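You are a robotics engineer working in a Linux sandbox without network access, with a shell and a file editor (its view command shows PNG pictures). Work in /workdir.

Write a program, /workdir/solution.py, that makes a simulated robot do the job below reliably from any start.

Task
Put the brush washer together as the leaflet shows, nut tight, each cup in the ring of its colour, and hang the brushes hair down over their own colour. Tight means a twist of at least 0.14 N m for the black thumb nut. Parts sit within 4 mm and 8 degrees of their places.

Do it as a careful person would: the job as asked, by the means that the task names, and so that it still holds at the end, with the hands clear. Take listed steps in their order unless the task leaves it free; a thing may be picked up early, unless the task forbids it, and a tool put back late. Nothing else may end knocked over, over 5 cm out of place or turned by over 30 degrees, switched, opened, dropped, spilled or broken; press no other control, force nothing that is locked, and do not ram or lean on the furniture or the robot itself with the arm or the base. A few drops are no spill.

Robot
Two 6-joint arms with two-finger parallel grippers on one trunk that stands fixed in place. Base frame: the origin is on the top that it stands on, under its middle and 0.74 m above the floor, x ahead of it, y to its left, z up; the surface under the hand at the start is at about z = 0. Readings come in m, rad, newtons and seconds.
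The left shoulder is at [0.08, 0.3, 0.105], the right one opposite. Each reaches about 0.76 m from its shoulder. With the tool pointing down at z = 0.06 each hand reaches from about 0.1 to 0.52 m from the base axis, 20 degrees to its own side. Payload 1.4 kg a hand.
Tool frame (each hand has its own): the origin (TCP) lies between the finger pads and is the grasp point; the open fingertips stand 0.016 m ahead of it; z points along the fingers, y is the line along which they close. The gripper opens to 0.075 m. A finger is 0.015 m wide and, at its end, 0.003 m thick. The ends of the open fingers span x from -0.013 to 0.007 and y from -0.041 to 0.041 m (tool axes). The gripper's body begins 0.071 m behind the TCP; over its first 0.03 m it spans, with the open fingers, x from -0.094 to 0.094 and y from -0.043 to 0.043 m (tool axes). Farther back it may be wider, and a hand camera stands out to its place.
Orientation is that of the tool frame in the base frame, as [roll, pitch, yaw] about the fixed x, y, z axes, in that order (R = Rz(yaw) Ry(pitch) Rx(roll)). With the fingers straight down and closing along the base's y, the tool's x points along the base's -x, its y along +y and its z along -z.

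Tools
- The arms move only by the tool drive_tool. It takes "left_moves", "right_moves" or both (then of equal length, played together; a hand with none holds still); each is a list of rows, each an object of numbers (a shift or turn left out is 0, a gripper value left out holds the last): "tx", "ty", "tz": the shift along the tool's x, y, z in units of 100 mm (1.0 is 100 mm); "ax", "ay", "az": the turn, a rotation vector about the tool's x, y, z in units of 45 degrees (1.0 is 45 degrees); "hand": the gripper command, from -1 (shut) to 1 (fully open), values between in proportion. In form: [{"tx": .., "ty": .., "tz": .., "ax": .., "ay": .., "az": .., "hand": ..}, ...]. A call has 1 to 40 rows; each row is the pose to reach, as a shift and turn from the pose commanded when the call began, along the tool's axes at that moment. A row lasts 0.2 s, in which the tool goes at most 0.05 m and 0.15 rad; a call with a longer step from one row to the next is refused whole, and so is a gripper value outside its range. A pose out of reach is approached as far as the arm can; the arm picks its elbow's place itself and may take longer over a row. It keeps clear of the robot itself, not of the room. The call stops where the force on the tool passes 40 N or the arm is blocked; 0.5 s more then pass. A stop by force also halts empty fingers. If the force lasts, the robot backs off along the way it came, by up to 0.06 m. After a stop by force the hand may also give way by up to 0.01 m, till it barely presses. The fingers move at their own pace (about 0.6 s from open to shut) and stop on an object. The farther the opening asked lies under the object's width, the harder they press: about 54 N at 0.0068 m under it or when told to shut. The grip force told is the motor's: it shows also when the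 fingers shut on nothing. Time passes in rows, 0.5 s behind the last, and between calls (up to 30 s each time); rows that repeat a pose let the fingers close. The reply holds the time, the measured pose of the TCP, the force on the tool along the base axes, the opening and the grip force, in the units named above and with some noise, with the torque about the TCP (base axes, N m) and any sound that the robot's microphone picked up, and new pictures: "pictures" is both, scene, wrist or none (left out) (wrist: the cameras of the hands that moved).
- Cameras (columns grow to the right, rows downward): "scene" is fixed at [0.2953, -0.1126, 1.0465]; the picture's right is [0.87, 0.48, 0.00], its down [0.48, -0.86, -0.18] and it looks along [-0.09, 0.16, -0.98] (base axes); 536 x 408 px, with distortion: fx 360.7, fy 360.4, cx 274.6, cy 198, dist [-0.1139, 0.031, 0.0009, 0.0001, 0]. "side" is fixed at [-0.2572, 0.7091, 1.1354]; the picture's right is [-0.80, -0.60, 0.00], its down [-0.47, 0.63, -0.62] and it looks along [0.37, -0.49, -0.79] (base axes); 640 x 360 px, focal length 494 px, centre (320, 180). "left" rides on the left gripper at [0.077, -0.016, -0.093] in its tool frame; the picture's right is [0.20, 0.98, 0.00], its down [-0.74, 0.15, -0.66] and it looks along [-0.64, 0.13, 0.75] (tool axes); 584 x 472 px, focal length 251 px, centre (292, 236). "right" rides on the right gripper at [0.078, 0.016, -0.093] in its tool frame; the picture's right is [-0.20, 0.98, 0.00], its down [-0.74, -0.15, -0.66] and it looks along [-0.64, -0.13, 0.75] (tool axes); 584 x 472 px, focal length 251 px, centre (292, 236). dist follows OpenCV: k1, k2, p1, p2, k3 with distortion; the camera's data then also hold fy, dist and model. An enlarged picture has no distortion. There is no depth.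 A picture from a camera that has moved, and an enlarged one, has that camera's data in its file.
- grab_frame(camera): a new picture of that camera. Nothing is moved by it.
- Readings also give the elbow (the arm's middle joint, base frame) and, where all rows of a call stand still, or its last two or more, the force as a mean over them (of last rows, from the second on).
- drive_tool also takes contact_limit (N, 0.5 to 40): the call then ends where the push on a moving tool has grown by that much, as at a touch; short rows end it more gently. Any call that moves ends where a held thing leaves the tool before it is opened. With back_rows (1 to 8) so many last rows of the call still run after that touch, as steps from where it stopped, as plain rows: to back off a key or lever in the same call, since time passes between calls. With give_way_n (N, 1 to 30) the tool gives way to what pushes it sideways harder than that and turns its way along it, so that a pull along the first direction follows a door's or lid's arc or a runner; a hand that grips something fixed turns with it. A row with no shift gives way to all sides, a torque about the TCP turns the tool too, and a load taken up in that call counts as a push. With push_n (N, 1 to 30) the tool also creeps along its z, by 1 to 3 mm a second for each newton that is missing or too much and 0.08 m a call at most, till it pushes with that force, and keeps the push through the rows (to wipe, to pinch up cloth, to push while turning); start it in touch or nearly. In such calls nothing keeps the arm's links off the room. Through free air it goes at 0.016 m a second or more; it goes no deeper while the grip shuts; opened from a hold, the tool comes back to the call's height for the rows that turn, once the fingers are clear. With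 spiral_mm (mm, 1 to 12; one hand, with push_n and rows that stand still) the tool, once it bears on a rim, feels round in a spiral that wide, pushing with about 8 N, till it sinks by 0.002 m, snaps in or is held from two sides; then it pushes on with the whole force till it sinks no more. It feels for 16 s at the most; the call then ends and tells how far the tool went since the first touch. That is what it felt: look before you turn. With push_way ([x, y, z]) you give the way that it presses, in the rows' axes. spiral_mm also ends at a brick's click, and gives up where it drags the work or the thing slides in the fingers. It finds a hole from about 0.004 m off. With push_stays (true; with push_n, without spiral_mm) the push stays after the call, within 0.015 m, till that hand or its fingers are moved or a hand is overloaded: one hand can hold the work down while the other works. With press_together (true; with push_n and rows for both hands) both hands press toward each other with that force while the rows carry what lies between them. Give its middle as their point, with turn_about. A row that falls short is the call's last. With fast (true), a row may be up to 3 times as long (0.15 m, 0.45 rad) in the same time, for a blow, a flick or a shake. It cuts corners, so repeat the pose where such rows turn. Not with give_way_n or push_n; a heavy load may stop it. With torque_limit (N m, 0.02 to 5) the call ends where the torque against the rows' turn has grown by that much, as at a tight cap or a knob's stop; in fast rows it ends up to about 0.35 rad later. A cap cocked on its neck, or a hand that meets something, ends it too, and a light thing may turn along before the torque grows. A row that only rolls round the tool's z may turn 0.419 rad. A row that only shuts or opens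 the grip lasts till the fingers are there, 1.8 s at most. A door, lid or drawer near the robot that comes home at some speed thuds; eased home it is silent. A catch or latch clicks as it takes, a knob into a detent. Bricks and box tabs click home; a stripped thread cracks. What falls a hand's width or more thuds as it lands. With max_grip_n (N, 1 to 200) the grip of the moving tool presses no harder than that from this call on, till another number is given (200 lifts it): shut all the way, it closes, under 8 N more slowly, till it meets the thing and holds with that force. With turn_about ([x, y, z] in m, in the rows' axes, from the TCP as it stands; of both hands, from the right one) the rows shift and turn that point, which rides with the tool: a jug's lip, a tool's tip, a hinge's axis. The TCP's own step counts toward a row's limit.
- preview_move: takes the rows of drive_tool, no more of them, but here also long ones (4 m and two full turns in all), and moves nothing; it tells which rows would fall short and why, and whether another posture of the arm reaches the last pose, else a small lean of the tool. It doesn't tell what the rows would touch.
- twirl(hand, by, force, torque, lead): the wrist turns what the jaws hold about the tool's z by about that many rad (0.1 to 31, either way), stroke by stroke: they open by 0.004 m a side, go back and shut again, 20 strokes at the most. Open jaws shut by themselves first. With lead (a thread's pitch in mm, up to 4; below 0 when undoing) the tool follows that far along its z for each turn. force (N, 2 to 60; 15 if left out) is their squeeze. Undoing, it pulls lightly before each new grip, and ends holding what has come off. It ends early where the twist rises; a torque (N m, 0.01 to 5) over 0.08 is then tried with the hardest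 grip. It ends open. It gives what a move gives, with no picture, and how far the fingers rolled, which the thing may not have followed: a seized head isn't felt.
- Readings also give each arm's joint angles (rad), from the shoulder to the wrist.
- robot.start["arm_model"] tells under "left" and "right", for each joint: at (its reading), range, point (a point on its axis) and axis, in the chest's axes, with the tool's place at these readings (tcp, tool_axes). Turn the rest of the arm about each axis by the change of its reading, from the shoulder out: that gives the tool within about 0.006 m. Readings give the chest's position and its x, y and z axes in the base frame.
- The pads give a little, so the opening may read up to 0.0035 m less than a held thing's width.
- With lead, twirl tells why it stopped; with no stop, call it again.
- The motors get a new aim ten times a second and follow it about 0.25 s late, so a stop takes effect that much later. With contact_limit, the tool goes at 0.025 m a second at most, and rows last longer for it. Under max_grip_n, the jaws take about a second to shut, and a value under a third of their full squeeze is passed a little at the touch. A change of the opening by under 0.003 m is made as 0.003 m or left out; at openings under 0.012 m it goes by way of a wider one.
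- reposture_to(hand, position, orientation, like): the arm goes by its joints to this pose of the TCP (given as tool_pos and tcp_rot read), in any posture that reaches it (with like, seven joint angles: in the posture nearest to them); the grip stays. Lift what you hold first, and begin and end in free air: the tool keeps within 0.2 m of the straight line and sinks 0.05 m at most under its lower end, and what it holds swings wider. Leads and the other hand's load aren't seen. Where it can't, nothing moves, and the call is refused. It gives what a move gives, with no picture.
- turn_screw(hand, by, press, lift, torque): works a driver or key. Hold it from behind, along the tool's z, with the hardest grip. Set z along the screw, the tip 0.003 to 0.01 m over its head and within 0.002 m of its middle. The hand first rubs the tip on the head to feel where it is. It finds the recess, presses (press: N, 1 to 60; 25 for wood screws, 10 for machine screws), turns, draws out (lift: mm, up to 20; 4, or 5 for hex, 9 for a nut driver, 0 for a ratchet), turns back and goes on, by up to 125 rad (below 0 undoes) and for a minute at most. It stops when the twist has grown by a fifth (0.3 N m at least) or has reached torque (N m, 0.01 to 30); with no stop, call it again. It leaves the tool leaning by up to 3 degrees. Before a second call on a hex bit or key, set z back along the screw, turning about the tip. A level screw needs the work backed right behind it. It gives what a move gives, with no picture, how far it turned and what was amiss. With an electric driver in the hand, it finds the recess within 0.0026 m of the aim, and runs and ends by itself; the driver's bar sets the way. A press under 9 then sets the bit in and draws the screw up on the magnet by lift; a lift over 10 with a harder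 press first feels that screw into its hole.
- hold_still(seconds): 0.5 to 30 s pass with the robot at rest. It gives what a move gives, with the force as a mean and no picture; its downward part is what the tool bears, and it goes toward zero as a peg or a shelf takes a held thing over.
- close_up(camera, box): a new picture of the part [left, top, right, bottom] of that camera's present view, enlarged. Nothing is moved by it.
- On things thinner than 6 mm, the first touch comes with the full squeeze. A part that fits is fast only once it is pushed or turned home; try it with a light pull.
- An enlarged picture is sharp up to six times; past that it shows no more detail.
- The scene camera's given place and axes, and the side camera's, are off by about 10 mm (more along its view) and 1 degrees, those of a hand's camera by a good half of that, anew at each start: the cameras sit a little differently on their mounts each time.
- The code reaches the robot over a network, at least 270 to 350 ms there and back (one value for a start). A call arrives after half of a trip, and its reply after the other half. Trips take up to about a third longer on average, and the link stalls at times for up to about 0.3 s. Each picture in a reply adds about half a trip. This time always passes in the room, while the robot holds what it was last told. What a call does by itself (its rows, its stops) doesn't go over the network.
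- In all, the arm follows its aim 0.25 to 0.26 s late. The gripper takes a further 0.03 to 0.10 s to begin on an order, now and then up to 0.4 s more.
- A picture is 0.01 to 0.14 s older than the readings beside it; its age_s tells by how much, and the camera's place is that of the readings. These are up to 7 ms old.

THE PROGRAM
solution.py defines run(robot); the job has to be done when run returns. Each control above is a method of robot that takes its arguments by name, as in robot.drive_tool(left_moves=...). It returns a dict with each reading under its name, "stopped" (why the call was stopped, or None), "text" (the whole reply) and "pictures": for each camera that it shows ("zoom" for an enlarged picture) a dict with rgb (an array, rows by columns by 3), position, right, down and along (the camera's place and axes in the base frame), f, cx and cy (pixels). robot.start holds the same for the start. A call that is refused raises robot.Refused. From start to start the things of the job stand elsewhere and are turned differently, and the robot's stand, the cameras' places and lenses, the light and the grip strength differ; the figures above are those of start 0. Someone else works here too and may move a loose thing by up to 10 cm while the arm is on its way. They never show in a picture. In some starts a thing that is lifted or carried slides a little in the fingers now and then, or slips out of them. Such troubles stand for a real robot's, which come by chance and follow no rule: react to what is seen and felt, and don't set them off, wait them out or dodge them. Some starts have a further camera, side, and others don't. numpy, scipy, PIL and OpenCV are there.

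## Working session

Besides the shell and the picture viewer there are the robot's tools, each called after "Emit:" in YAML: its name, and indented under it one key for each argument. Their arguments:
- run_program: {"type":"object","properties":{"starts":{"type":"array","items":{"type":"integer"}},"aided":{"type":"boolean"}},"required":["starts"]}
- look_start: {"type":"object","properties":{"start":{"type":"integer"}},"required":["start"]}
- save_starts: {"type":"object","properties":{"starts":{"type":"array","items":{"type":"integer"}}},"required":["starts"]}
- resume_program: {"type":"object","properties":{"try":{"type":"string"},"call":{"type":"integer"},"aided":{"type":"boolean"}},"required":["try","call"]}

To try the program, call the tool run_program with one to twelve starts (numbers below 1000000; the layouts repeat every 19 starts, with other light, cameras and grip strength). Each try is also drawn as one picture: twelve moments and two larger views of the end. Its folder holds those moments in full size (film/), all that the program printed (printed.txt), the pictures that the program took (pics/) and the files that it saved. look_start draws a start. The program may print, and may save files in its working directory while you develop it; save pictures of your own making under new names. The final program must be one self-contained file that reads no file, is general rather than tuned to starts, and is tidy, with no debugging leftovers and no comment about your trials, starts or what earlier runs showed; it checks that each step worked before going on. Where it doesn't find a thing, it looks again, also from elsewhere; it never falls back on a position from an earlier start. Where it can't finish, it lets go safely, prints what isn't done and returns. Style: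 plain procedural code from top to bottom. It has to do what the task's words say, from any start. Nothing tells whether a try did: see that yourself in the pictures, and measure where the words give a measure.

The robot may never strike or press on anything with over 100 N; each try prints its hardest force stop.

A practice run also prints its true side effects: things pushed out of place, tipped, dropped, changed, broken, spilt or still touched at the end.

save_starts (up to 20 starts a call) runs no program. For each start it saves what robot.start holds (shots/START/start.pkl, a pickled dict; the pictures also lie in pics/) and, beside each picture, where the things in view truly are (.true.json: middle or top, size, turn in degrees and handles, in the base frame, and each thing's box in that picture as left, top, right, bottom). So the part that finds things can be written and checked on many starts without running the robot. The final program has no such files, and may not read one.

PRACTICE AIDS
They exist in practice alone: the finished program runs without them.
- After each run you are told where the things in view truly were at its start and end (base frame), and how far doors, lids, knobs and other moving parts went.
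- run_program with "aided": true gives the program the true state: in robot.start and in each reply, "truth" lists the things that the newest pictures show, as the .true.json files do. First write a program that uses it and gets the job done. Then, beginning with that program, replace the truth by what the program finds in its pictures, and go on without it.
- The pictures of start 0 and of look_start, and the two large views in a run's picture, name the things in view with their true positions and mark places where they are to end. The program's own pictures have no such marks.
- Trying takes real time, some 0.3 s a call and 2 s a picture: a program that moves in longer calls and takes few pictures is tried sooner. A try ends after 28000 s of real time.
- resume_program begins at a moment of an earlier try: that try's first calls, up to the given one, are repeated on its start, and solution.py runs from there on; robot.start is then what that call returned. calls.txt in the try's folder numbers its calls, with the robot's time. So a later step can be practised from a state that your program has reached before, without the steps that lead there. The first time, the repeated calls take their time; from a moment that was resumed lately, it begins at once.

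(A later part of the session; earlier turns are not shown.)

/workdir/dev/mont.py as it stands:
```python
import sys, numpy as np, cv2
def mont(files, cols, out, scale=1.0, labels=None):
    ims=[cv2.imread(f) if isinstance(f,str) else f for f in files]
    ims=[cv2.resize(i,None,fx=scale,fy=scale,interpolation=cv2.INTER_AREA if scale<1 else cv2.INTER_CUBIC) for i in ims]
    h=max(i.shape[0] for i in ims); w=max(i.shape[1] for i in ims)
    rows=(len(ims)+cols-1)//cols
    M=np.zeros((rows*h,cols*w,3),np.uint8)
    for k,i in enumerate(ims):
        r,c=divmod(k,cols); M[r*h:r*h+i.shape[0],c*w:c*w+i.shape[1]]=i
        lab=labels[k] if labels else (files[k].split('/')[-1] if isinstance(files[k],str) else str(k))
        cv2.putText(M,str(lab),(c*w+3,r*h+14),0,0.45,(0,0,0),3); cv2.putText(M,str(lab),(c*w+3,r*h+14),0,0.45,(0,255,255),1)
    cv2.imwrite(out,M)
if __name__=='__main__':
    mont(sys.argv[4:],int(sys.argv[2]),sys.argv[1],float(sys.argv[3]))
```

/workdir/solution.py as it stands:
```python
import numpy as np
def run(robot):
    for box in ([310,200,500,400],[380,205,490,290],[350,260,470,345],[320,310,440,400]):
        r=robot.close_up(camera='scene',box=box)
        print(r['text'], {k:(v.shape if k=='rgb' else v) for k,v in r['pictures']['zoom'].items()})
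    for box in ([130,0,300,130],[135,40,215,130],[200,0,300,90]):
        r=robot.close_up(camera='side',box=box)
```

Emit:
run_program:
  starts: [0]

```text
start 0: the program ran to its end; ended at 3 s after 7 calls; force stops 0; side effects: none; picture: runs/002_start0/film.png
truly, at the start (base frame, m): brush washer base middle [0.306, 0.1, 0.018], turned -93.0 degrees; blue rinsing cup middle [0.41, -0.17, 0.023], turned 78.0 degrees; rinsing grid middle [0.192, -0.039, 0.027], turned -84.0 degrees; blue ringed brush middle [0.305, 0.317, 0.022], turned -83.0 degrees; blue ringed brush middle [0.293, 0.409, 0.022], turned -83.0 degrees; red rinsing cup middle [0.474, -0.075, 0.023], turned -148.0 degrees; rinsing grid middle [0.289, -0.131, 0.027], turned 5.0 degrees; red ringed brush middle [0.312, 0.255, 0.022], turned -83.0 degrees; red ringed brush middle [0.297, 0.378, 0.022], turned -83.0 degrees; yellow rinsing cup middle [0.153, -0.136, 0.023], turned 59.0 degrees; rinsing grid middle [0.487, -0.177, 0.027], turned 164.0 degrees; yellow ringed brush middle [0.308, 0.286, 0.022], turned -83.0 degrees; yellow ringed brush middle [0.301, 0.348, 0.022], turned -83.0 degrees; hexagonal post middle [0.447, 0.224, 0.008], turned 84.0 degrees; three-armed hanger middle [0.501, 0.397, 0.01], turned -130.0 degrees; black thumb nut middle [0.144, 0.182, 0.008], turned -5.0 degrees
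truly, at the end (base frame, m): brush washer base middle [0.306, 0.1, 0.018], turned -93.0 degrees; blue rinsing cup middle [0.41, -0.17, 0.023], turned 78.0 degrees; rinsing grid middle [0.192, -0.039, 0.027], turned -84.0 degrees; blue ringed brush middle [0.305, 0.317, 0.022], turned -83.0 degrees; blue ringed brush middle [0.293, 0.409, 0.022], turned -83.0 degrees; red rinsing cup middle [0.474, -0.075, 0.023], turned -148.0 degrees; rinsing grid middle [0.289, -0.131, 0.027], turned 5.0 degrees; red ringed brush middle [0.312, 0.255, 0.022], turned -83.0 degrees; red ringed brush middle [0.297, 0.378, 0.022], turned -83.0 degrees; yellow rinsing cup middle [0.153, -0.136, 0.023], turned 59.0 degrees; rinsing grid middle [0.487, -0.177, 0.027], turned 164.0 degrees; yellow ringed brush middle [0.308, 0.286, 0.022], turned -83.0 degrees; yellow ringed brush middle [0.301, 0.348, 0.022], turned -83.0 degrees; hexagonal post middle [0.447, 0.224, 0.008], turned 84.0 degrees; three-armed hanger middle [0.501, 0.397, 0.01], turned -130.0 degrees; black thumb nut middle [0.144, 0.182, 0.008], turned -5.0 degrees
1.90 times; it has an f, cx and cy of its own {'position': array([ 0.2953, -0.1126,  1.0465]), 'right': array([0.8746, 0.4848, 0.    ]), 'down': array([ 0.4769, -0.8604, -0.1798]), 'along': array([-0.0872,  0.1573, -0.9837]), 'f': 684.1, 'cx': 4.2, 'cy': -3.9, 'age_s': 0.132, 'rgb': (408, 536, 3)}
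4.49 times; it has an f, cx and cy of its own {'position': array([ 0.2953, -0.1126,  1.0465]), 'right': array([0.8746, 0.4848, 0.    ]), 'down': array([ 0.4769, -0.8604, -0.1798]), 'along': array([-0.0872,  0.1573, -0.9837]), 'f': 1620.9, 'cx': -478.3, 'cy': -28.1, 'age_s': 0.137, 'rgb': (408, 536, 3)}
4.14 times; it has an f, cx and cy of its own {'position': array([ 0.2953, -0.1126,  1.0465]), 'right': array([0.8746, 0.4848, 0.    ]), 'down': array([ 0.4769, -0.8604, -0.1798]), 'along': array([-0.0872,  0.1573, -0.9837]), 'f': 1493.5, 'cx': -314.7, 'cy': -245.4, 'age_s': 0.125, 'rgb': (408, 536, 3)}
4.07 times; it has an f, cx and cy of its own {'position': array([ 0.2953, -0.1126,  1.0465]), 'right': array([0.8746, 0.4848, 0.    ]), 'down': array([ 0.4769, -0.8604, -0.1798]), 'along': array([-0.0872,  0.1573, -0.9837]), 'f': 1468.9, 'cx': -181.9, 'cy': -462.0, 'age_s': 0.124, 'rgb': (408, 536, 3)}
```

```bash
cd /workdir; ls -R runs | head -50; cat runs/002_start0/calls.txt; python3 dev/mont.py view/a.png 3 1 runs/002_start0/pics/*zoom*.png
```

```text
runs:
002_start0

runs/002_start0:
calls.txt
film
film.png
pics
printed.txt
solution.py

runs/002_start0/film:
00_0s.png
01_0s.png
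02_0s.png
03_0s.png
04_0s.png
05_0s.png
06_3s.png
07_3s.png
08_3s.png
09_3s.png
10_3s.png
11_3s.png

runs/002_start0/pics:
000_left.json
000_left.png
000_right.json
000_right.png
000_scene.json
000_scene.png
000_side.json
000_side.png
001_zoom.json
001_zoom.png
002_zoom.json
002_zoom.png
003_zoom.json
003_zoom.png
004_zoom.json
004_zoom.png
005_zoom.json
005_zoom.png
006_zoom.json
006_zoom.png
007_zoom.json
007_zoom.png
1 0.2 s close_up
2 0.6 s close_up
3 1.1 s close_up
4 1.6 s close_up
5 2.1 s close_up
6 2.5 s close_up
7 3.0 s close_up
```

View /workdir/view/a.png

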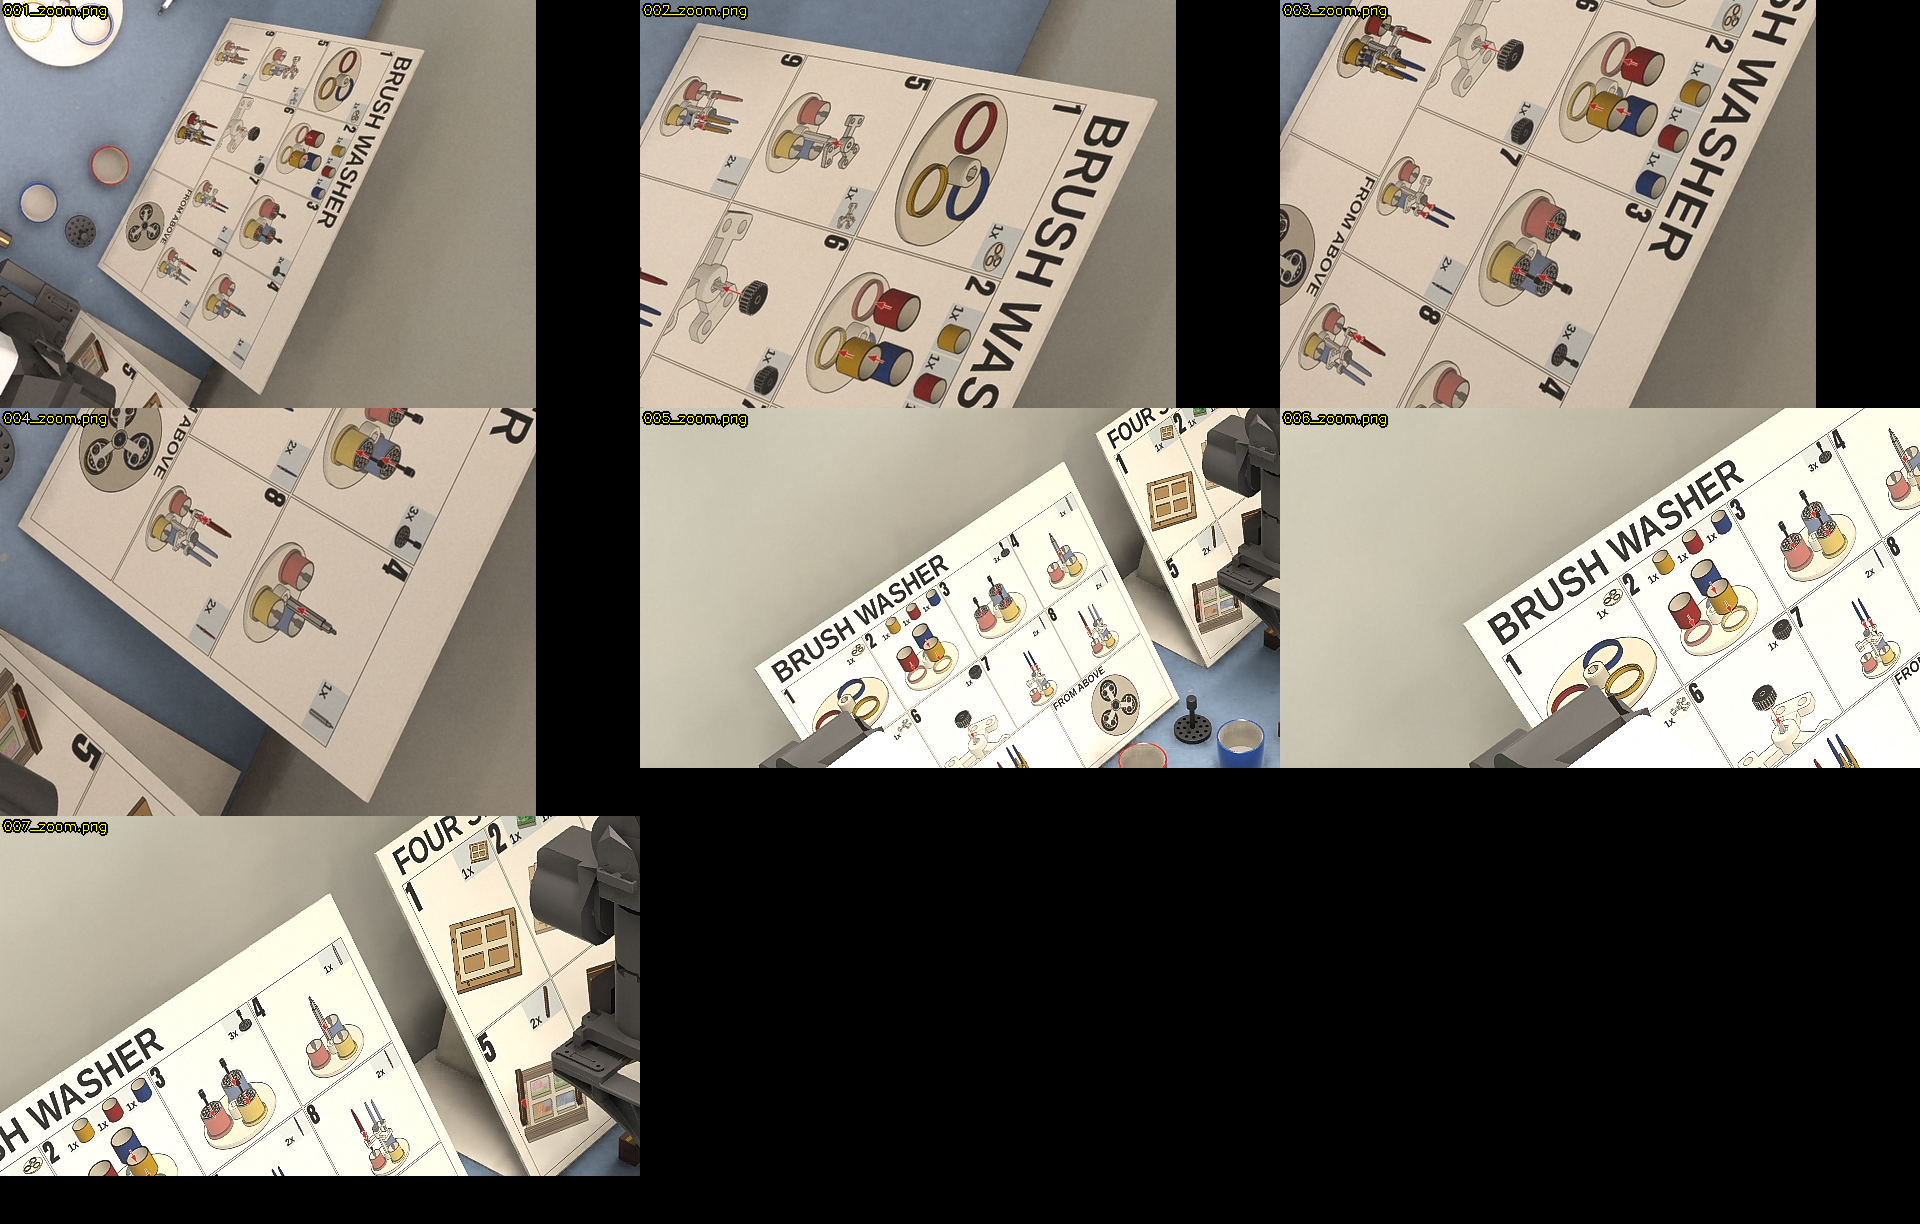

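View /workdir/runs/002_start0/film.png

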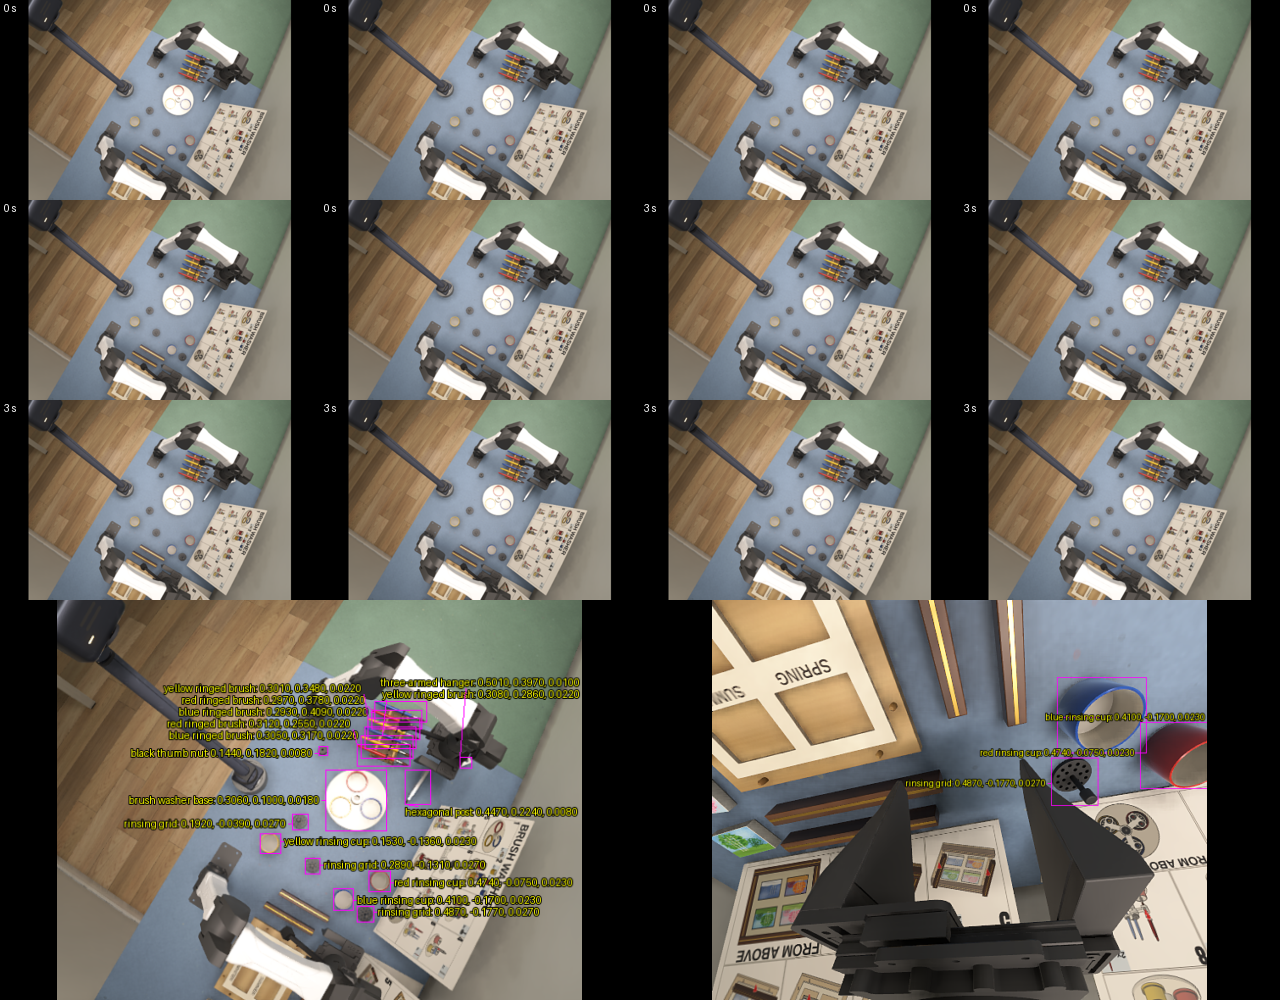

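```bash
cd /workdir; cat > dev/kin.py <<'E'
import numpy as np, pickle
from scipy.spatial.transform import Rotation as Rot
S0=pickle.load(open('/workdir/shots/0/start.pkl','rb'))
def rv(v): return Rot.from_rotvec(v).as_matrix()
def rpy(a): return Rot.from_euler('xyz',a).as_matrix()
IDX=[0,1,3,4,5,6]
class Arm:
    def __init__(s,side,start=S0):
        m=start['arm_model'][side]
        s.at=np.array(m['at'])[IDX]; s.rng=np.array(m['range'])[IDX]
        s.pt=np.array(m['point'])[IDX]+np.array(start['chest position']); s.ax=np.array(m['axis'])[IDX]
        s.ax/=np.linalg.norm(s.ax,axis=1)[:,None]
        s.tcp=np.array(m['tcp'])+np.array(start['chest position']); s.R0=np.array(m['tool_axes']).T
        u,_,v=np.linalg.svd(s.R0); s.R0=u@v
    def fk(s,q,full=False):
        R=np.eye(3); t=np.zeros(3); P=[];A=[]
        for i in range(6):
            P.append(R@s.pt[i]+t); A.append(R@s.ax[i])
            Ri=rv(s.ax[i]*(q[i]-s.at[i]))
            t=t+R@(s.pt[i]-Ri@s.pt[i]); R=R@Ri
        p=R@s.tcp+t
        if full: return p,R@s.R0,np.array(P),np.array(A)
        return p,R@s.R0
    def ik(s,p,R,q0=None,it=60):
        q=np.array(s.at if q0 is None else q0,float)
        for _ in range(it):
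            pp,RR,P,A=s.fk(q,True)
            e=np.r_[p-pp,0.2*Rot.from_matrix(R@RR.T).as_rotvec()]
            if np.linalg.norm(e)<1e-5: break
            J=np.r_[np.cross(A,pp-P).T,0.2*A.T]
            dq=J.T@np.linalg.solve(J@J.T+1e-5*np.eye(6),e)
            dq*=min(1,0.4/np.abs(dq).max())
            q=np.clip(q+dq,s.rng[:,0],s.rng[:,1])
        return q,np.linalg.norm(e)
def tool(yaw=0,tilt=0,side=0):
    """fingers down; yaw about base z, tilt>0 swings the fingers toward tool -x (forward), side about tool x"""
    return rv([0,0,np.radians(yaw)])@np.diag([-1.,1,-1])@rv([0,-np.radians(tilt),0])@rv([np.radians(side),0,0])
E
python3 - <<'E'
import sys; sys.path.insert(0,'dev')
from kin import *
np.set_printoptions(precision=3,suppress=True)
L=Arm('left')
print(L.fk(L.at)); print(tool(0,30))
for p,R in [([.3,.1,.15],tool()),([.3,.1,.25],tool()),([.3,.1,.2],tool(-40)),([.45,.22,.15],tool()),([.5,.4,.15],tool()),([.6,.48,.01],tool()),([.6,.48,.08],tool()),([.2,.4,.03],tool(0,25)),([.42,.1,.2],tool(0,30))]:
    q,e=L.ik(np.array(p),R); print(p,q,round(e,4))
E
```

```text
(array([0.398, 0.296, 0.114]), array([[-1.   , -0.001, -0.011],
       [-0.001,  1.   , -0.006],
       [ 0.011, -0.006, -1.   ]]))
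[[-0.866  0.     0.5  ]
 [ 0.     1.     0.   ]
 [-0.5    0.    -0.866]]
[0.3, 0.1, 0.15] [0.614 0.297 1.383 1.462 1.571 0.614] 0.0
[0.3, 0.1, 0.25] [0.614 0.687 0.147 1.536 1.57  0.614] 0.1847
[0.3, 0.1, 0.2] [ 0.695  0.405  1.011  1.536  1.571 -0.003] 0.0599
[0.45, 0.22, 0.15] [0.182 0.919 0.306 1.536 1.571 0.182] 0.1089
[0.5, 0.4, 0.15] [-0.204  0.858  0.527  1.39   1.571 -0.204] 0.105
[0.6, 0.48, 0.01] [-0.299  1.175  0.548  1.334  1.571 -0.3  ] 0.0755
[0.6, 0.48, 0.08] [-0.299  1.071  0.527  1.342  1.571 -0.3  ] 0.0804
[0.2, 0.4, 0.03] [-0.739 -0.564  2.61   0.764  1.282 -0.691] 0.0
[0.42, 0.1, 0.2] [0.566 0.309 1.196 1.184 1.842 0.503] 0.0
```

```bash
cd /workdir; python3 - <<'E'
import sys; sys.path.insert(0,'dev')
from kin import *
np.set_printoptions(precision=4,suppress=True)
for i in (0,3,7):
  S=pickle.load(open(f'shots/{i}/start.pkl','rb'))
  for side in ('left','right'):
    L=Arm(side,S)
    p,R,P,A=L.fk([0,0,np.pi/2,0,np.pi/2,0],True)
    print(i,side,p,R.ravel());
    if i==0: print(np.c_[P,A])
  for c in ('left','right'):
    pic=S['pictures'][c]; R=rpy(S[c+'_tcp_rot']); p=np.array(S[c+'_tool_pos'])
    print('   cam',c,R.T@(pic['position']-p),R.T@pic['right'],R.T@pic['along'],pic['f'],pic['rgb'].shape,pic['cx'],pic.get('dist'))
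for i in range(19):
  S=pickle.load(open(f'shots/{i}/start.pkl','rb'))
  print(i,[(S['pictures'][c]['f'],S['pictures'][c].get('dist'),(rpy(S[c+'_tcp_rot']).T@(S['pictures'][c]['position']-np.array(S[c+'_tool_pos']))).round(4)) for c in ('left','right')], S['pictures']['side']['position'])
E
```

```text
0 left [0.5653 0.3001 0.3849] [-0.0001 -0.0001  1.     -0.      1.      0.0001 -1.     -0.     -0.0001]
[[ 0.06    0.3001  0.0639  0.      0.     -1.    ]
 [ 0.08    0.3001  0.1048 -0.0001  1.      0.    ]
 [ 0.08    0.3001  0.3688 -0.0001  1.     -0.    ]
 [ 0.325   0.3     0.4289 -0.0001  1.     -0.    ]
 [ 0.399   0.3001  0.4684  0.0001 -0.      1.    ]
 [ 0.4343  0.3002  0.4288 -1.     -0.      0.0001]]
0 right [ 0.5653 -0.2999  0.3849] [-0.0001  0.      1.     -0.      1.     -0.     -1.     -0.     -0.0001]
[[ 0.06   -0.2999  0.0639  0.      0.      1.    ]
 [ 0.08   -0.2999  0.1048  0.0001  1.      0.    ]
 [ 0.08   -0.2998  0.3688  0.0001  1.      0.    ]
 [ 0.325  -0.2998  0.4288  0.0001  1.      0.    ]
 [ 0.399  -0.3     0.4684 -0.0001 -0.     -1.    ]
 [ 0.4343 -0.2999  0.4288  1.     -0.     -0.0001]]
   cam left [ 0.0773 -0.0164 -0.0934] [0.2018 0.9794 0.    ] [-0.6427  0.1324  0.7547] 250.8 (472, 584, 3) 292.0 None
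   cam right [ 0.0775  0.0167 -0.0925] [-0.2041  0.9789 -0.0003] [-0.6435 -0.1339  0.7536] 250.8 (472, 584, 3) 292.0 None
3 left [0.5653 0.3003 0.3851] [-0.      0.      1.      0.0001  1.     -0.     -1.      0.0001 -0.    ]
3 right [ 0.5652 -0.2998  0.3851] [-0.      0.0002  1.     -0.      1.     -0.0002 -1.     -0.     -0.    ]
   cam left [ 0.0776 -0.0164 -0.0936] [ 0.2028  0.9792 -0.002 ] [-0.642   0.1345  0.7548] 250.8 (472, 584, 3) 292.0 None
   cam right [ 0.0773  0.017  -0.0925] [-0.2028  0.9792 -0.0001] [-0.6408 -0.1327  0.7561] 250.8 (472, 584, 3) 292.0 None
7 left [0.5653 0.2999 0.3851] [ 0.0001  0.      1.     -0.0001  1.     -0.     -1.     -0.0001  0.0001]
7 right [ 0.5653 -0.3001  0.385 ] [-0.0001  0.0001  1.     -0.0001  1.     -0.0001 -1.     -0.0001 -0.0001]
   cam left [ 0.0772 -0.0158 -0.0938] [0.2027 0.9792 0.0003] [-0.6428  0.1328  0.7543] 250.8 (472, 584, 3) 292.0 None
   cam right [ 0.078   0.0157 -0.0927] [-0.2024  0.9793  0.0002] [-0.6433 -0.1331  0.7539] 250.8 (472, 584, 3) 292.0 None
0 [(250.8, None, array([ 0.0773, -0.0164, -0.0934])), (250.8, None, array([ 0.0775,  0.0167, -0.0925]))] [-0.2572  0.7091  1.1354]
1 [(250.8, None, array([ 0.0775, -0.0161, -0.0935])), (250.8, None, array([ 0.0769,  0.0162, -0.0929]))] [-0.7148  1.0398  1.1013]
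2 [(250.8, None, array([ 0.0768, -0.0161, -0.0934])), (250.8, None, array([ 0.0781,  0.0165, -0.0927]))] [-0.2092 -0.5746  1.1052]
3 [(250.8, None, array([ 0.0776, -0.0164, -0.0936])), (250.8, None, array([ 0.0773,  0.017 , -0.0925]))] [-0.0925 -0.5428  1.1707]
4 [(250.8, None, array([ 0.0796, -0.0167, -0.0917])), (250.8, None, array([ 0.0769,  0.0168, -0.0927]))] [-0.1836  0.8115  1.138 ]
5 [(250.8, None, array([ 0.0771, -0.0156, -0.0934])), (250.8, None, array([ 0.0778,  0.0155, -0.093 ]))] [-0.5715  1.1062  1.1425]
6 [(250.8, None, array([ 0.0772, -0.0158, -0.0933])), (250.8, None, array([ 0.0778,  0.0156, -0.0926]))] [-0.416   0.7799  1.4513]
7 [(250.8, None, array([ 0.0772, -0.0158, -0.0938])), (250.8, None, array([ 0.078 ,  0.0157, -0.0927]))] [-0.1442 -0.4619  0.7471]
8 [(250.8, None, array([ 0.0779, -0.0167, -0.0935])), (250.8, None, array([ 0.0769,  0.0164, -0.0925]))] [-0.0625  0.8276  1.0067]
9 [(250.8, None, array([ 0.0774, -0.0164, -0.0933])), (250.8, None, array([ 0.078 ,  0.0165, -0.0929]))] [-0.3125  0.9433  1.3327]
10 [(250.8, None, array([ 0.0767, -0.0162, -0.0935])), (250.8, None, array([ 0.0783,  0.0161, -0.0924]))] [-0.4274 -0.5248  1.0876]
11 [(250.8, None, array([ 0.0771, -0.0161, -0.0936])), (250.8, None, array([ 0.0779,  0.0166, -0.0926]))] [-0.1674  0.6139  0.7941]
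12 [(250.8, None, array([ 0.0777, -0.0158, -0.0934])), (250.8, None, array([ 0.0772,  0.0152, -0.0926]))] [0.4979 0.5157 0.898 ]
13 [(250.8, None, array([ 0.0779, -0.016 , -0.0935])), (250.8, None, array([ 0.0773,  0.0163, -0.0928]))] [-0.1974 -0.5427  0.6784]
14 [(250.8, None, array([ 0.0774, -0.016 , -0.0935])), (250.8, None, array([ 0.078 ,  0.0152, -0.0931]))] [-0.2171  0.6769  1.1506]
15 [(250.8, None, array([ 0.0779, -0.0162, -0.0934])), (250.8, None, array([ 0.0768,  0.0163, -0.0925]))] [-0.4393 -0.6412  0.863 ]
16 [(250.8, None, array([ 0.0773, -0.0154, -0.0932])), (250.8, None, array([ 0.078 ,  0.0156, -0.0928]))] [ 0.5875 -0.4576  0.7659]
17 [(250.8, None, array([ 0.0772, -0.0162, -0.0936])), (250.8, None, array([ 0.0781,  0.016 , -0.0928]))] [-0.7798  1.0447  0.9808]
18 [(250.8, None, array([ 0.0776, -0.0162, -0.0933])), (250.8, None, array([ 0.0775,  0.0165, -0.0924]))] [ 0.0272 -0.4884  0.7962]
```

```bash
cd /workdir; cat > dev/base0.py <<'E'
import numpy as np, pickle, time
from scipy.spatial.transform import Rotation as Rot
np.set_printoptions(precision=4,suppress=True,linewidth=200)
def rv(v): return Rot.from_rotvec(v).as_matrix()
def logR(R): return Rot.from_matrix(R).as_rotvec()
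def rpy(a): return Rot.from_euler('xyz',a).as_matrix()
def tool(yaw=0,tilt=0,side=0):
    return rv([0,0,np.radians(yaw)])@np.diag([-1.,1,-1])@rv([0,-np.radians(tilt),0])@rv([np.radians(side),0,0])
LO=np.array([-2.5,-1.536,0.035,-1.536,-1.536,-2.059]); HI=np.array([2.5,2.059,3.054,1.536,1.536,2.059])
def ik(hand,p,R):
    """joints: azimuth (ccw), shoulder, elbow, wrist pitch, wrist yaw, roll"""
    W=np.asarray(p)-0.1663*R[:,2]-0.044*R[:,0]-[0.06,0.3 if hand=='left' else -0.3,0.105]
    az=np.arctan2(W[1],W[0]); Q=rv([0,0,-az])@R; z=Q[:,2]
    yw=np.arcsin(np.clip(z[1],-1,1)); pit=np.arctan2(-z[2],z[0])
    if pit<-np.pi/2: pit+=2*np.pi
    x0=np.array([-np.sin(pit),0,-np.cos(pit)]); y0=np.cross(z,x0)
    roll=np.arctan2(Q[:,0]@y0,Q[:,0]@x0)
    r=np.hypot(W[0],W[1])-0.02-0.074*np.cos(pit); h=W[2]+0.074*np.sin(pit)
    a,b=0.264,np.hypot(0.245,0.06); d=np.hypot(r,h)
    if d>a+b-1e-4 or d<0.03: return None
    sh=np.arctan2(r,h)-np.arccos((a*a+d*d-b*b)/(2*a*d))
    fore=np.arctan2(-(h-a*np.cos(sh)),r-a*np.sin(sh))+np.arctan2(0.06,0.245)
    return np.array([az,sh,fore-sh+np.pi/2,pit-fore,yw,roll])
def margin(hand,p,R):
    q=ik(hand,p,R)
    return -9 if q is None else min((q-LO).min(),(HI-q).min())
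S={}
LOG=[]
def note(r):
    S['r']=r; return r
def pose(hand):
    r=S['r']; return np.array(r[hand+'_tool_pos']),rpy(r[hand+'_tcp_rot'])
def init(robot):
    S['robot']=robot; note(robot.start)
    for h in ('left','right'): S[h]=pose(h)
def rows_to(hand,p,R,n,grip=None):
    p0,R0=S[hand]; t=R0.T@(np.asarray(p)-p0); a=logR(R0.T@R); out=[]
    for k in range(1,n+1):
        s=k/n; row=dict(zip(('tx','ty','tz','ax','ay','az'),map(float,np.r_[t*s/0.1,a*s/(np.pi/4)])))
        if grip is not None: row['hand']=float(grip/0.0375-1)
        out.append(row)
    return out
def go(hand,p,R,grip=None,step=0.035,turn=0.12,hold=0,**kw):
    p0,R0=S[hand]
    n=int(max(1,np.ceil(np.linalg.norm(p-p0)/step),np.ceil(np.linalg.norm(logR(R0.T@R))/turn)))
    rows=rows_to(hand,p,R,n,grip); rows+=[rows[-1]]*hold
    r=note(S['robot'].drive_tool(**{hand+'_moves':rows},**kw))
    S[hand]=(np.array(p,float),R)
    pm,Rm=pose(hand)
    print(f"{r['clock']:.1f} {hand} cmd",np.array(p),'err mm',(1000*(pm-p)).round(1),'deg',np.degrees(logR(Rm@R.T)).round(1),'F',r[hand+'_ft_force'],'w',r[hand+'_width'],'mg %.2f'%margin(hand,p,R),r['stopped'])
    return r
def keep(r,tag):
    LOG.append((tag,{k:v for k,v in r.items() if k!='pictures'},{c:{k:v for k,v in p.items() if k!='rgb'} for c,p in r.get('pictures',{}).items()}))
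    return r
def snap(cam,tag=''):
    return keep(S['robot'].grab_frame(camera=cam),tag)['pictures'][cam]
def proj(pic,X):
    d=np.asarray(X)-pic['position']; z=d@pic['along']
    return np.stack([pic['cx']+pic['f']*(d@pic['right'])/z,pic['cy']+pic['f']*(d@pic['down'])/z],-1)
def zoom(cam,pic,X,k,tag=''):
    h,w=pic['rgb'].shape[:2]; u,v=proj(pic,X); hw,hh=w/k/2,h/k/2
    u=np.clip(u,hw,w-hw); v=np.clip(v,hh,h-hh)
    return keep(S['robot'].close_up(camera=cam,box=[float(u-hw),float(v-hh),float(u+hw),float(v+hh)]),tag)['pictures']['zoom']
def truth(name):
    return [t for t in S['truth'] if name in t['name']]
E
cat > dev/e1.py <<'E'
def run(robot):
    init(robot)
    print(robot.start['truth'] if 'truth' in robot.start else None)
    A=np.array
    go('left',A([.42,.30,.16]),tool(0,10))
    # base
    go('left',A([.33,.13,.15]),tool(-35,0)); p=snap('left'); zoom('left',p,[.306,.1,.02],2); zoom('left',p,[.306,.1,.036],6)
    go('left',A([.26,.15,.09]),tool(-35,0)); p=snap('left'); zoom('left',p,[.306,.1,.036],5)
    # post
    go('left',A([.42,.224,.10]),tool(0,0)); p=snap('left'); zoom('left',p,[.447,.224,.008],2)
    go('left',A([.40,.224,.05]),tool(0,0)); p=snap('left'); 
    go('left',A([.44,.224,.08]),tool(0,0)); p=snap('left'); zoom('left',p,[.442,.175,.008],4);zoom('left',p,[.452,.275,.008],4)
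    # hanger
    go('left',A([.51,.39,.09]),tool(10,10)); p=snap('left'); zoom('left',p,[.5,.4,.01],2); zoom('left',p,[.497,.4,.02],6)
    # brushes
    go('left',A([.36,.33,.13]),tool(0,0)); p=snap('left'); zoom('left',p,[.305,.317,.02],2)
    go('left',A([.305,.40,.10]),tool(-80,0)); p=snap('left');
    go('left',A([.305,.27,.10]),tool(-80,0)); p=snap('left'); zoom('left',p,[.305,.255,.02],2)
    # nut
    go('left',A([.17,.17,.08]),tool(-50,0)); p=snap('left'); zoom('left',p,[.144,.182,.008],4)
    go('left',A([.30,.25,.16]),tool(-30,10))
    # cups and grids
    go('right',A([.42,-.17,.12]),tool(10,0)); p=snap('right'); zoom('right',p,[.41,-.17,.03],3); zoom('right',p,[.487,-.177,.03],4)
    go('right',A([.42,-.02,.2]),tool(30,25)); p=snap('right'); 
    p=snap('scene'); zoom('scene',p,[.306,.1,.02],5); zoom('scene',p,[.5,.4,.01],6); zoom('scene',p,[.447,.224,.01],6); zoom('scene',p,[.3,.33,.02],4)
    p=snap('side'); zoom('side',p,[.3,.25,.22],4); zoom('side',p,[.42,-.02,.26],4)
    print(S['r']['text'])
    pickle.dump(LOG,open('log.pkl','wb'))
E
cat dev/base0.py dev/e1.py > solution.py; python3 - <<'E'
import sys; sys.path.insert(0,'/workdir/dev')
from base0 import *
import kin
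L=kin.Arm('left')
for q in ([0.3,0.4,1.3,1.2,1.2,0.5],[-0.3,0.1,1.8,0.2,2.2,-0.9]):
    p,R=L.fk(q); print(q,ik('left',p,R))
E
```

```text
[0.3, 0.4, 1.3, 1.2, 1.2, 0.5] [-0.2997  0.4     1.3004  1.1998 -0.3709 -0.4997]
[-0.3, 0.1, 1.8, 0.2, 2.2, -0.9] [0.3001 0.1002 1.8006 0.1993 0.6291 0.9   ]
```

Emit:
run_program:
  starts: [0]
  aided: true

```text
start 0: the program ran to its end; ended at 41 s after 47 calls; force stops 0; side effects: none; picture: runs/003_start0/film.png
truly, at the start (base frame, m): brush washer base middle [0.306, 0.1, 0.018], turned -93.0 degrees; blue rinsing cup middle [0.41, -0.17, 0.023], turned 78.0 degrees; rinsing grid middle [0.192, -0.039, 0.027], turned -84.0 degrees; blue ringed brush middle [0.305, 0.317, 0.022], turned -83.0 degrees; blue ringed brush middle [0.293, 0.409, 0.022], turned -83.0 degrees; red rinsing cup middle [0.474, -0.075, 0.023], turned -148.0 degrees; rinsing grid middle [0.289, -0.131, 0.027], turned 5.0 degrees; red ringed brush middle [0.312, 0.255, 0.022], turned -83.0 degrees; red ringed brush middle [0.297, 0.378, 0.022], turned -83.0 degrees; yellow rinsing cup middle [0.153, -0.136, 0.023], turned 59.0 degrees; rinsing grid middle [0.487, -0.177, 0.027], turned 164.0 degrees; yellow ringed brush middle [0.308, 0.286, 0.022], turned -83.0 degrees; yellow ringed brush middle [0.301, 0.348, 0.022], turned -83.0 degrees; hexagonal post middle [0.447, 0.224, 0.008], turned 84.0 degrees; three-armed hanger middle [0.501, 0.397, 0.01], turned -130.0 degrees; black thumb nut middle [0.144, 0.182, 0.008], turned -5.0 degrees
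truly, at the end (base frame, m): brush washer base middle [0.306, 0.1, 0.018], turned -93.0 degrees; blue rinsing cup middle [0.41, -0.17, 0.023], turned 78.0 degrees; rinsing grid middle [0.192, -0.039, 0.027], turned -84.0 degrees; blue ringed brush middle [0.305, 0.317, 0.022], turned -83.0 degrees; blue ringed brush middle [0.293, 0.409, 0.022], turned -83.0 degrees; red rinsing cup middle [0.474, -0.075, 0.023], turned -148.0 degrees; rinsing grid middle [0.289, -0.131, 0.027], turned 5.0 degrees; red ringed brush middle [0.312, 0.255, 0.022], turned -83.0 degrees; red ringed brush middle [0.297, 0.378, 0.022], turned -83.0 degrees; yellow rinsing cup middle [0.153, -0.136, 0.023], turned 59.0 degrees; rinsing grid middle [0.487, -0.177, 0.027], turned 164.0 degrees; yellow ringed brush middle [0.308, 0.286, 0.022], turned -83.0 degrees; yellow ringed brush middle [0.301, 0.348, 0.022], turned -83.0 degrees; hexagonal post middle [0.447, 0.224, 0.008], turned 84.0 degrees; three-armed hanger middle [0.501, 0.397, 0.01], turned -130.0 degrees; black thumb nut middle [0.144, 0.182, 0.008], turned -5.0 degrees
.182, 0.008], 'size': [0.028, 0.028, 0.016], 'yaw': -5.0, 'tilt': 0, 'foot_top_z': [0.0, 0.016]}]
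1.1 left cmd [0.42 0.3  0.16] err mm [-2.  -0.4 -6.4] deg [-0.1  1.5  0.1] F [1.3, -0.2, 0.3] w 0.075 mg 0.17 None
3.2 left cmd [0.33 0.13 0.15] err mm [-0.2  0.4  1.3] deg [-0.2 -0.1  0.4] F [-1.6, 1.4, -1.2] w 0.075 mg 0.05 None
6.1 left cmd [0.26 0.15 0.09] err mm [2.5 1.1 0.2] deg [ 0.2  0.5 -0.1] F [1.9, -1.3, -0.2] w 0.075 mg 0.35 None
9.1 left cmd [0.42  0.224 0.1  ] err mm [-1.  -1.5  2. ] deg [-0.1 -0.6 -0.3] F [-4.1, 0.6, -1.3] w 0.075 mg 0.16 None
11.3 left cmd [0.4   0.224 0.05 ] err mm [ 0.6  0.9 -4.8] deg [ 0.2  0.6 -0.1] F [3.5, -0.2, -0.1] w 0.075 mg 0.40 None
13.0 left cmd [0.44  0.224 0.08 ] err mm [-0.4  0.1  1.6] deg [-0.  -0.5  0.2] F [-4.9, 1.0, -1.2] w 0.075 mg 0.19 None
16.6 left cmd [0.51 0.39 0.09] err mm [0.5 0.7 3.9] deg [ 0.3 -0.4  0.3] F [2.1, 0.4, 1.3] w 0.075 mg 0.18 None
20.0 left cmd [0.36 0.33 0.13] err mm [ 2.6  0.9 -1.4] deg [-0.   0.3  0.4] F [3.1, -0.1, 0.8] w 0.075 mg 0.16 None
24.3 left cmd [0.305 0.4   0.1  ] err mm [ 1.2 -1.3 -0.8] deg [-0.1  0.3  0.1] F [1.9, -0.1, 1.0] w 0.075 mg 0.32 None
26.4 left cmd [0.305 0.27  0.1  ] err mm [-3.8 -0.8 -3.4] deg [-0.2  0.4 -0.1] F [-0.9, 0.8, -0.1] w 0.075 mg 0.32 None
29.1 left cmd [0.17 0.17 0.08] err mm [ 1.  -1.1  0.5] deg [-0.2  0.7 -0.1] F [1.0, 0.5, 0.1] w 0.075 mg 0.38 None
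31.9 left cmd [0.3  0.25 0.16] err mm [-1.5  1.2 -1.2] deg [ 0.4 -0.3 -0. ] F [-1.2, 0.2, -1.4] w 0.075 mg 0.23 None
33.5 right cmd [ 0.42 -0.17  0.12] err mm [ 0.3 -1.3  1.2] deg [ 0.4 -0.3  0.1] F [-3.6, -1.6, -1.1] w 0.075 mg 0.03 None
36.9 right cmd [ 0.42 -0.02  0.2 ] err mm [-2.4  0.   1.9] deg [ 0.2  0.1 -0.1] F [-3.2, -3.1, -1.9] w 0.075 mg 0.17 None
clock: 36.9
left_tool_pos: [0.2987, 0.2513, 0.159]
left_tcp_rot: [3.133, 0.176, 2.616]
left_ft_force: [-1.4, 0.0, -0.4]
left_moment: [0.03, -0.03, -0.01]
left_width: 0.075
left_finger_force: 0.1
left_joint angles: [0.225, -0.098, 0.0, 1.766, 1.3, 1.527, -0.297]
left_elbow: [0.0539, 0.301, 0.3679]
right_tool_pos: [0.4176, -0.02, 0.2019]
right_tcp_rot: [3.138, 0.437, -2.622]
right_ft_force: [-3.2, -3.1, -1.9]
right_moment: [0.01, 0.0, 0.05]
right_width: 0.075
right_finger_force: 0.1
right_joint angles: [0.674, 0.6, 0.0, 0.735, 1.375, 1.632, 0.138]
right_elbow: [0.1921, -0.195, 0.323]
right joints allow a turn about the tool's z of: [1.92, -2.269]
chest position: [-0.0, 0.0001, 0.1048]
chest axes: [[1.0, 0.0, 0.0], [0.0, 1.0, 0.0], [0.0, 0.0, 1.0]]
```

```bash
cd /workdir; ls runs; ls runs/*003*/ runs/*003*/pics | grep -v json | tr '\n' ' '; cut -c1-220 runs/003*/printed.txt
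```

```text
002_start0
003_start0
runs/003_start0/: calls.txt film film.png log.pkl pics printed.txt solution.py  runs/003_start0/pics: 000_left.png 000_right.png 000_scene.png 000_side.png 003_left.png 004_zoom.png 005_zoom.png 008_left.png 009_zoom.png 011_left.png 012_zoom.png 015_left.png 017_left.png 018_zoom.png 019_zoom.png 022_left.png 023_zoom.png 024_zoom.png 026_left.png 027_zoom.png 030_left.png 032_left.png 033_zoom.png 035_left.png 037_zoom.png 040_right.png 041_zoom.png 042_zoom.png 045_right.png 046_scene.png 047_zoom.png 048_zoom.png 049_zoom.png 050_zoom.png 051_side.png 052_zoom.png 053_zoom.png [{'name': 'brush washer base', 'centre': [0.306, 0.1, 0.018], 'size': [0.184, 0.184, 0.036], 'yaw': -93.0, 'tilt': 0, 'foot_top_z': [0.0, 0.036]}, {'name': 'blue rinsing cup', 'centre': [0.41, -0.17, 0.023], 'size': [0.0
1.1 left cmd [0.42 0.3  0.16] err mm [-2.  -0.4 -6.4] deg [-0.1  1.5  0.1] F [1.3, -0.2, 0.3] w 0.075 mg 0.17 None
3.2 left cmd [0.33 0.13 0.15] err mm [-0.2  0.4  1.3] deg [-0.2 -0.1  0.4] F [-1.6, 1.4, -1.2] w 0.075 mg 0.05 None
6.1 left cmd [0.26 0.15 0.09] err mm [2.5 1.1 0.2] deg [ 0.2  0.5 -0.1] F [1.9, -1.3, -0.2] w 0.075 mg 0.35 None
9.1 left cmd [0.42  0.224 0.1  ] err mm [-1.  -1.5  2. ] deg [-0.1 -0.6 -0.3] F [-4.1, 0.6, -1.3] w 0.075 mg 0.16 None
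11.3 left cmd [0.4   0.224 0.05 ] err mm [ 0.6  0.9 -4.8] deg [ 0.2  0.6 -0.1] F [3.5, -0.2, -0.1] w 0.075 mg 0.40 None
13.0 left cmd [0.44  0.224 0.08 ] err mm [-0.4  0.1  1.6] deg [-0.  -0.5  0.2] F [-4.9, 1.0, -1.2] w 0.075 mg 0.19 None
16.6 left cmd [0.51 0.39 0.09] err mm [0.5 0.7 3.9] deg [ 0.3 -0.4  0.3] F [2.1, 0.4, 1.3] w 0.075 mg 0.18 None
20.0 left cmd [0.36 0.33 0.13] err mm [ 2.6  0.9 -1.4] deg [-0.   0.3  0.4] F [3.1, -0.1, 0.8] w 0.075 mg 0.16 None
24.3 left cmd [0.305 0.4   0.1  ] err mm [ 1.2 -1.3 -0.8] deg [-0.1  0.3  0.1] F [1.9, -0.1, 1.0] w 0.075 mg 0.32 None
26.4 left cmd [0.305 0.27  0.1  ] err mm [-3.8 -0.8 -3.4] deg [-0.2  0.4 -0.1] F [-0.9, 0.8, -0.1] w 0.075 mg 0.32 None
29.1 left cmd [0.17 0.17 0.08] err mm [ 1.  -1.1  0.5] deg [-0.2  0.7 -0.1] F [1.0, 0.5, 0.1] w 0.075 mg 0.38 None
31.9 left cmd [0.3  0.25 0.16] err mm [-1.5  1.2 -1.2] deg [ 0.4 -0.3 -0. ] F [-1.2, 0.2, -1.4] w 0.075 mg 0.23 None
33.5 right cmd [ 0.42 -0.17  0.12] err mm [ 0.3 -1.3  1.2] deg [ 0.4 -0.3  0.1] F [-3.6, -1.6, -1.1] w 0.075 mg 0.03 None
36.9 right cmd [ 0.42 -0.02  0.2 ] err mm [-2.4  0.   1.9] deg [ 0.2  0.1 -0.1] F [-3.2, -3.1, -1.9] w 0.075 mg 0.17 None
clock: 36.9
left_tool_pos: [0.2987, 0.2513, 0.159]
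left_tcp_rot: [3.133, 0.176, 2.616]
left_ft_force: [-1.4, 0.0, -0.4]
left_moment: [0.03, -0.03, -0.01]
left_width: 0.075
left_finger_force: 0.1
left_joint angles: [0.225, -0.098, 0.0, 1.766, 1.3, 1.527, -0.297]
left_elbow: [0.0539, 0.301, 0.3679]
right_tool_pos: [0.4176, -0.02, 0.2019]
right_tcp_rot: [3.138, 0.437, -2.622]
right_ft_force: [-3.2, -3.1, -1.9]
right_moment: [0.01, 0.0, 0.05]
right_width: 0.075
right_finger_force: 0.1
right_joint angles: [0.674, 0.6, 0.0, 0.735, 1.375, 1.632, 0.138]
right_elbow: [0.1921, -0.195, 0.323]
right joints allow a turn about the tool's z of: [1.92, -2.269]
chest position: [-0.0, 0.0001, 0.1048]
chest axes: [[1.0, 0.0, 0.0], [0.0, 1.0, 0.0], [0.0, 0.0, 1.0]]
```

```bash
cd /workdir; P=runs/003_start0/pics; python3 dev/mont.py view/a.png 3 1 $P/003_left.png $P/004_zoom.png $P/005_zoom.png $P/008_left.png $P/009_zoom.png $P/012_zoom.png $P/015_left.png $P/018_zoom.png $P/019_zoom.png; python3 dev/mont.py view/b.png 3 1 $P/022_left.png $P/023_zoom.png $P/024_zoom.png $P/026_left.png $P/027_zoom.png $P/030_left.png $P/033_zoom.png $P/035_left.png $P/037_zoom.png;  python3 dev/mont.py view/c.png 3 1 $P/040_right.png $P/041_zoom.png $P/042_zoom.png $P/045_right.png $P/047_zoom.png $P/048_zoom.png $P/050_zoom.png $P/052_zoom.png $P/053_zoom.png
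```

```text
(no output)
```

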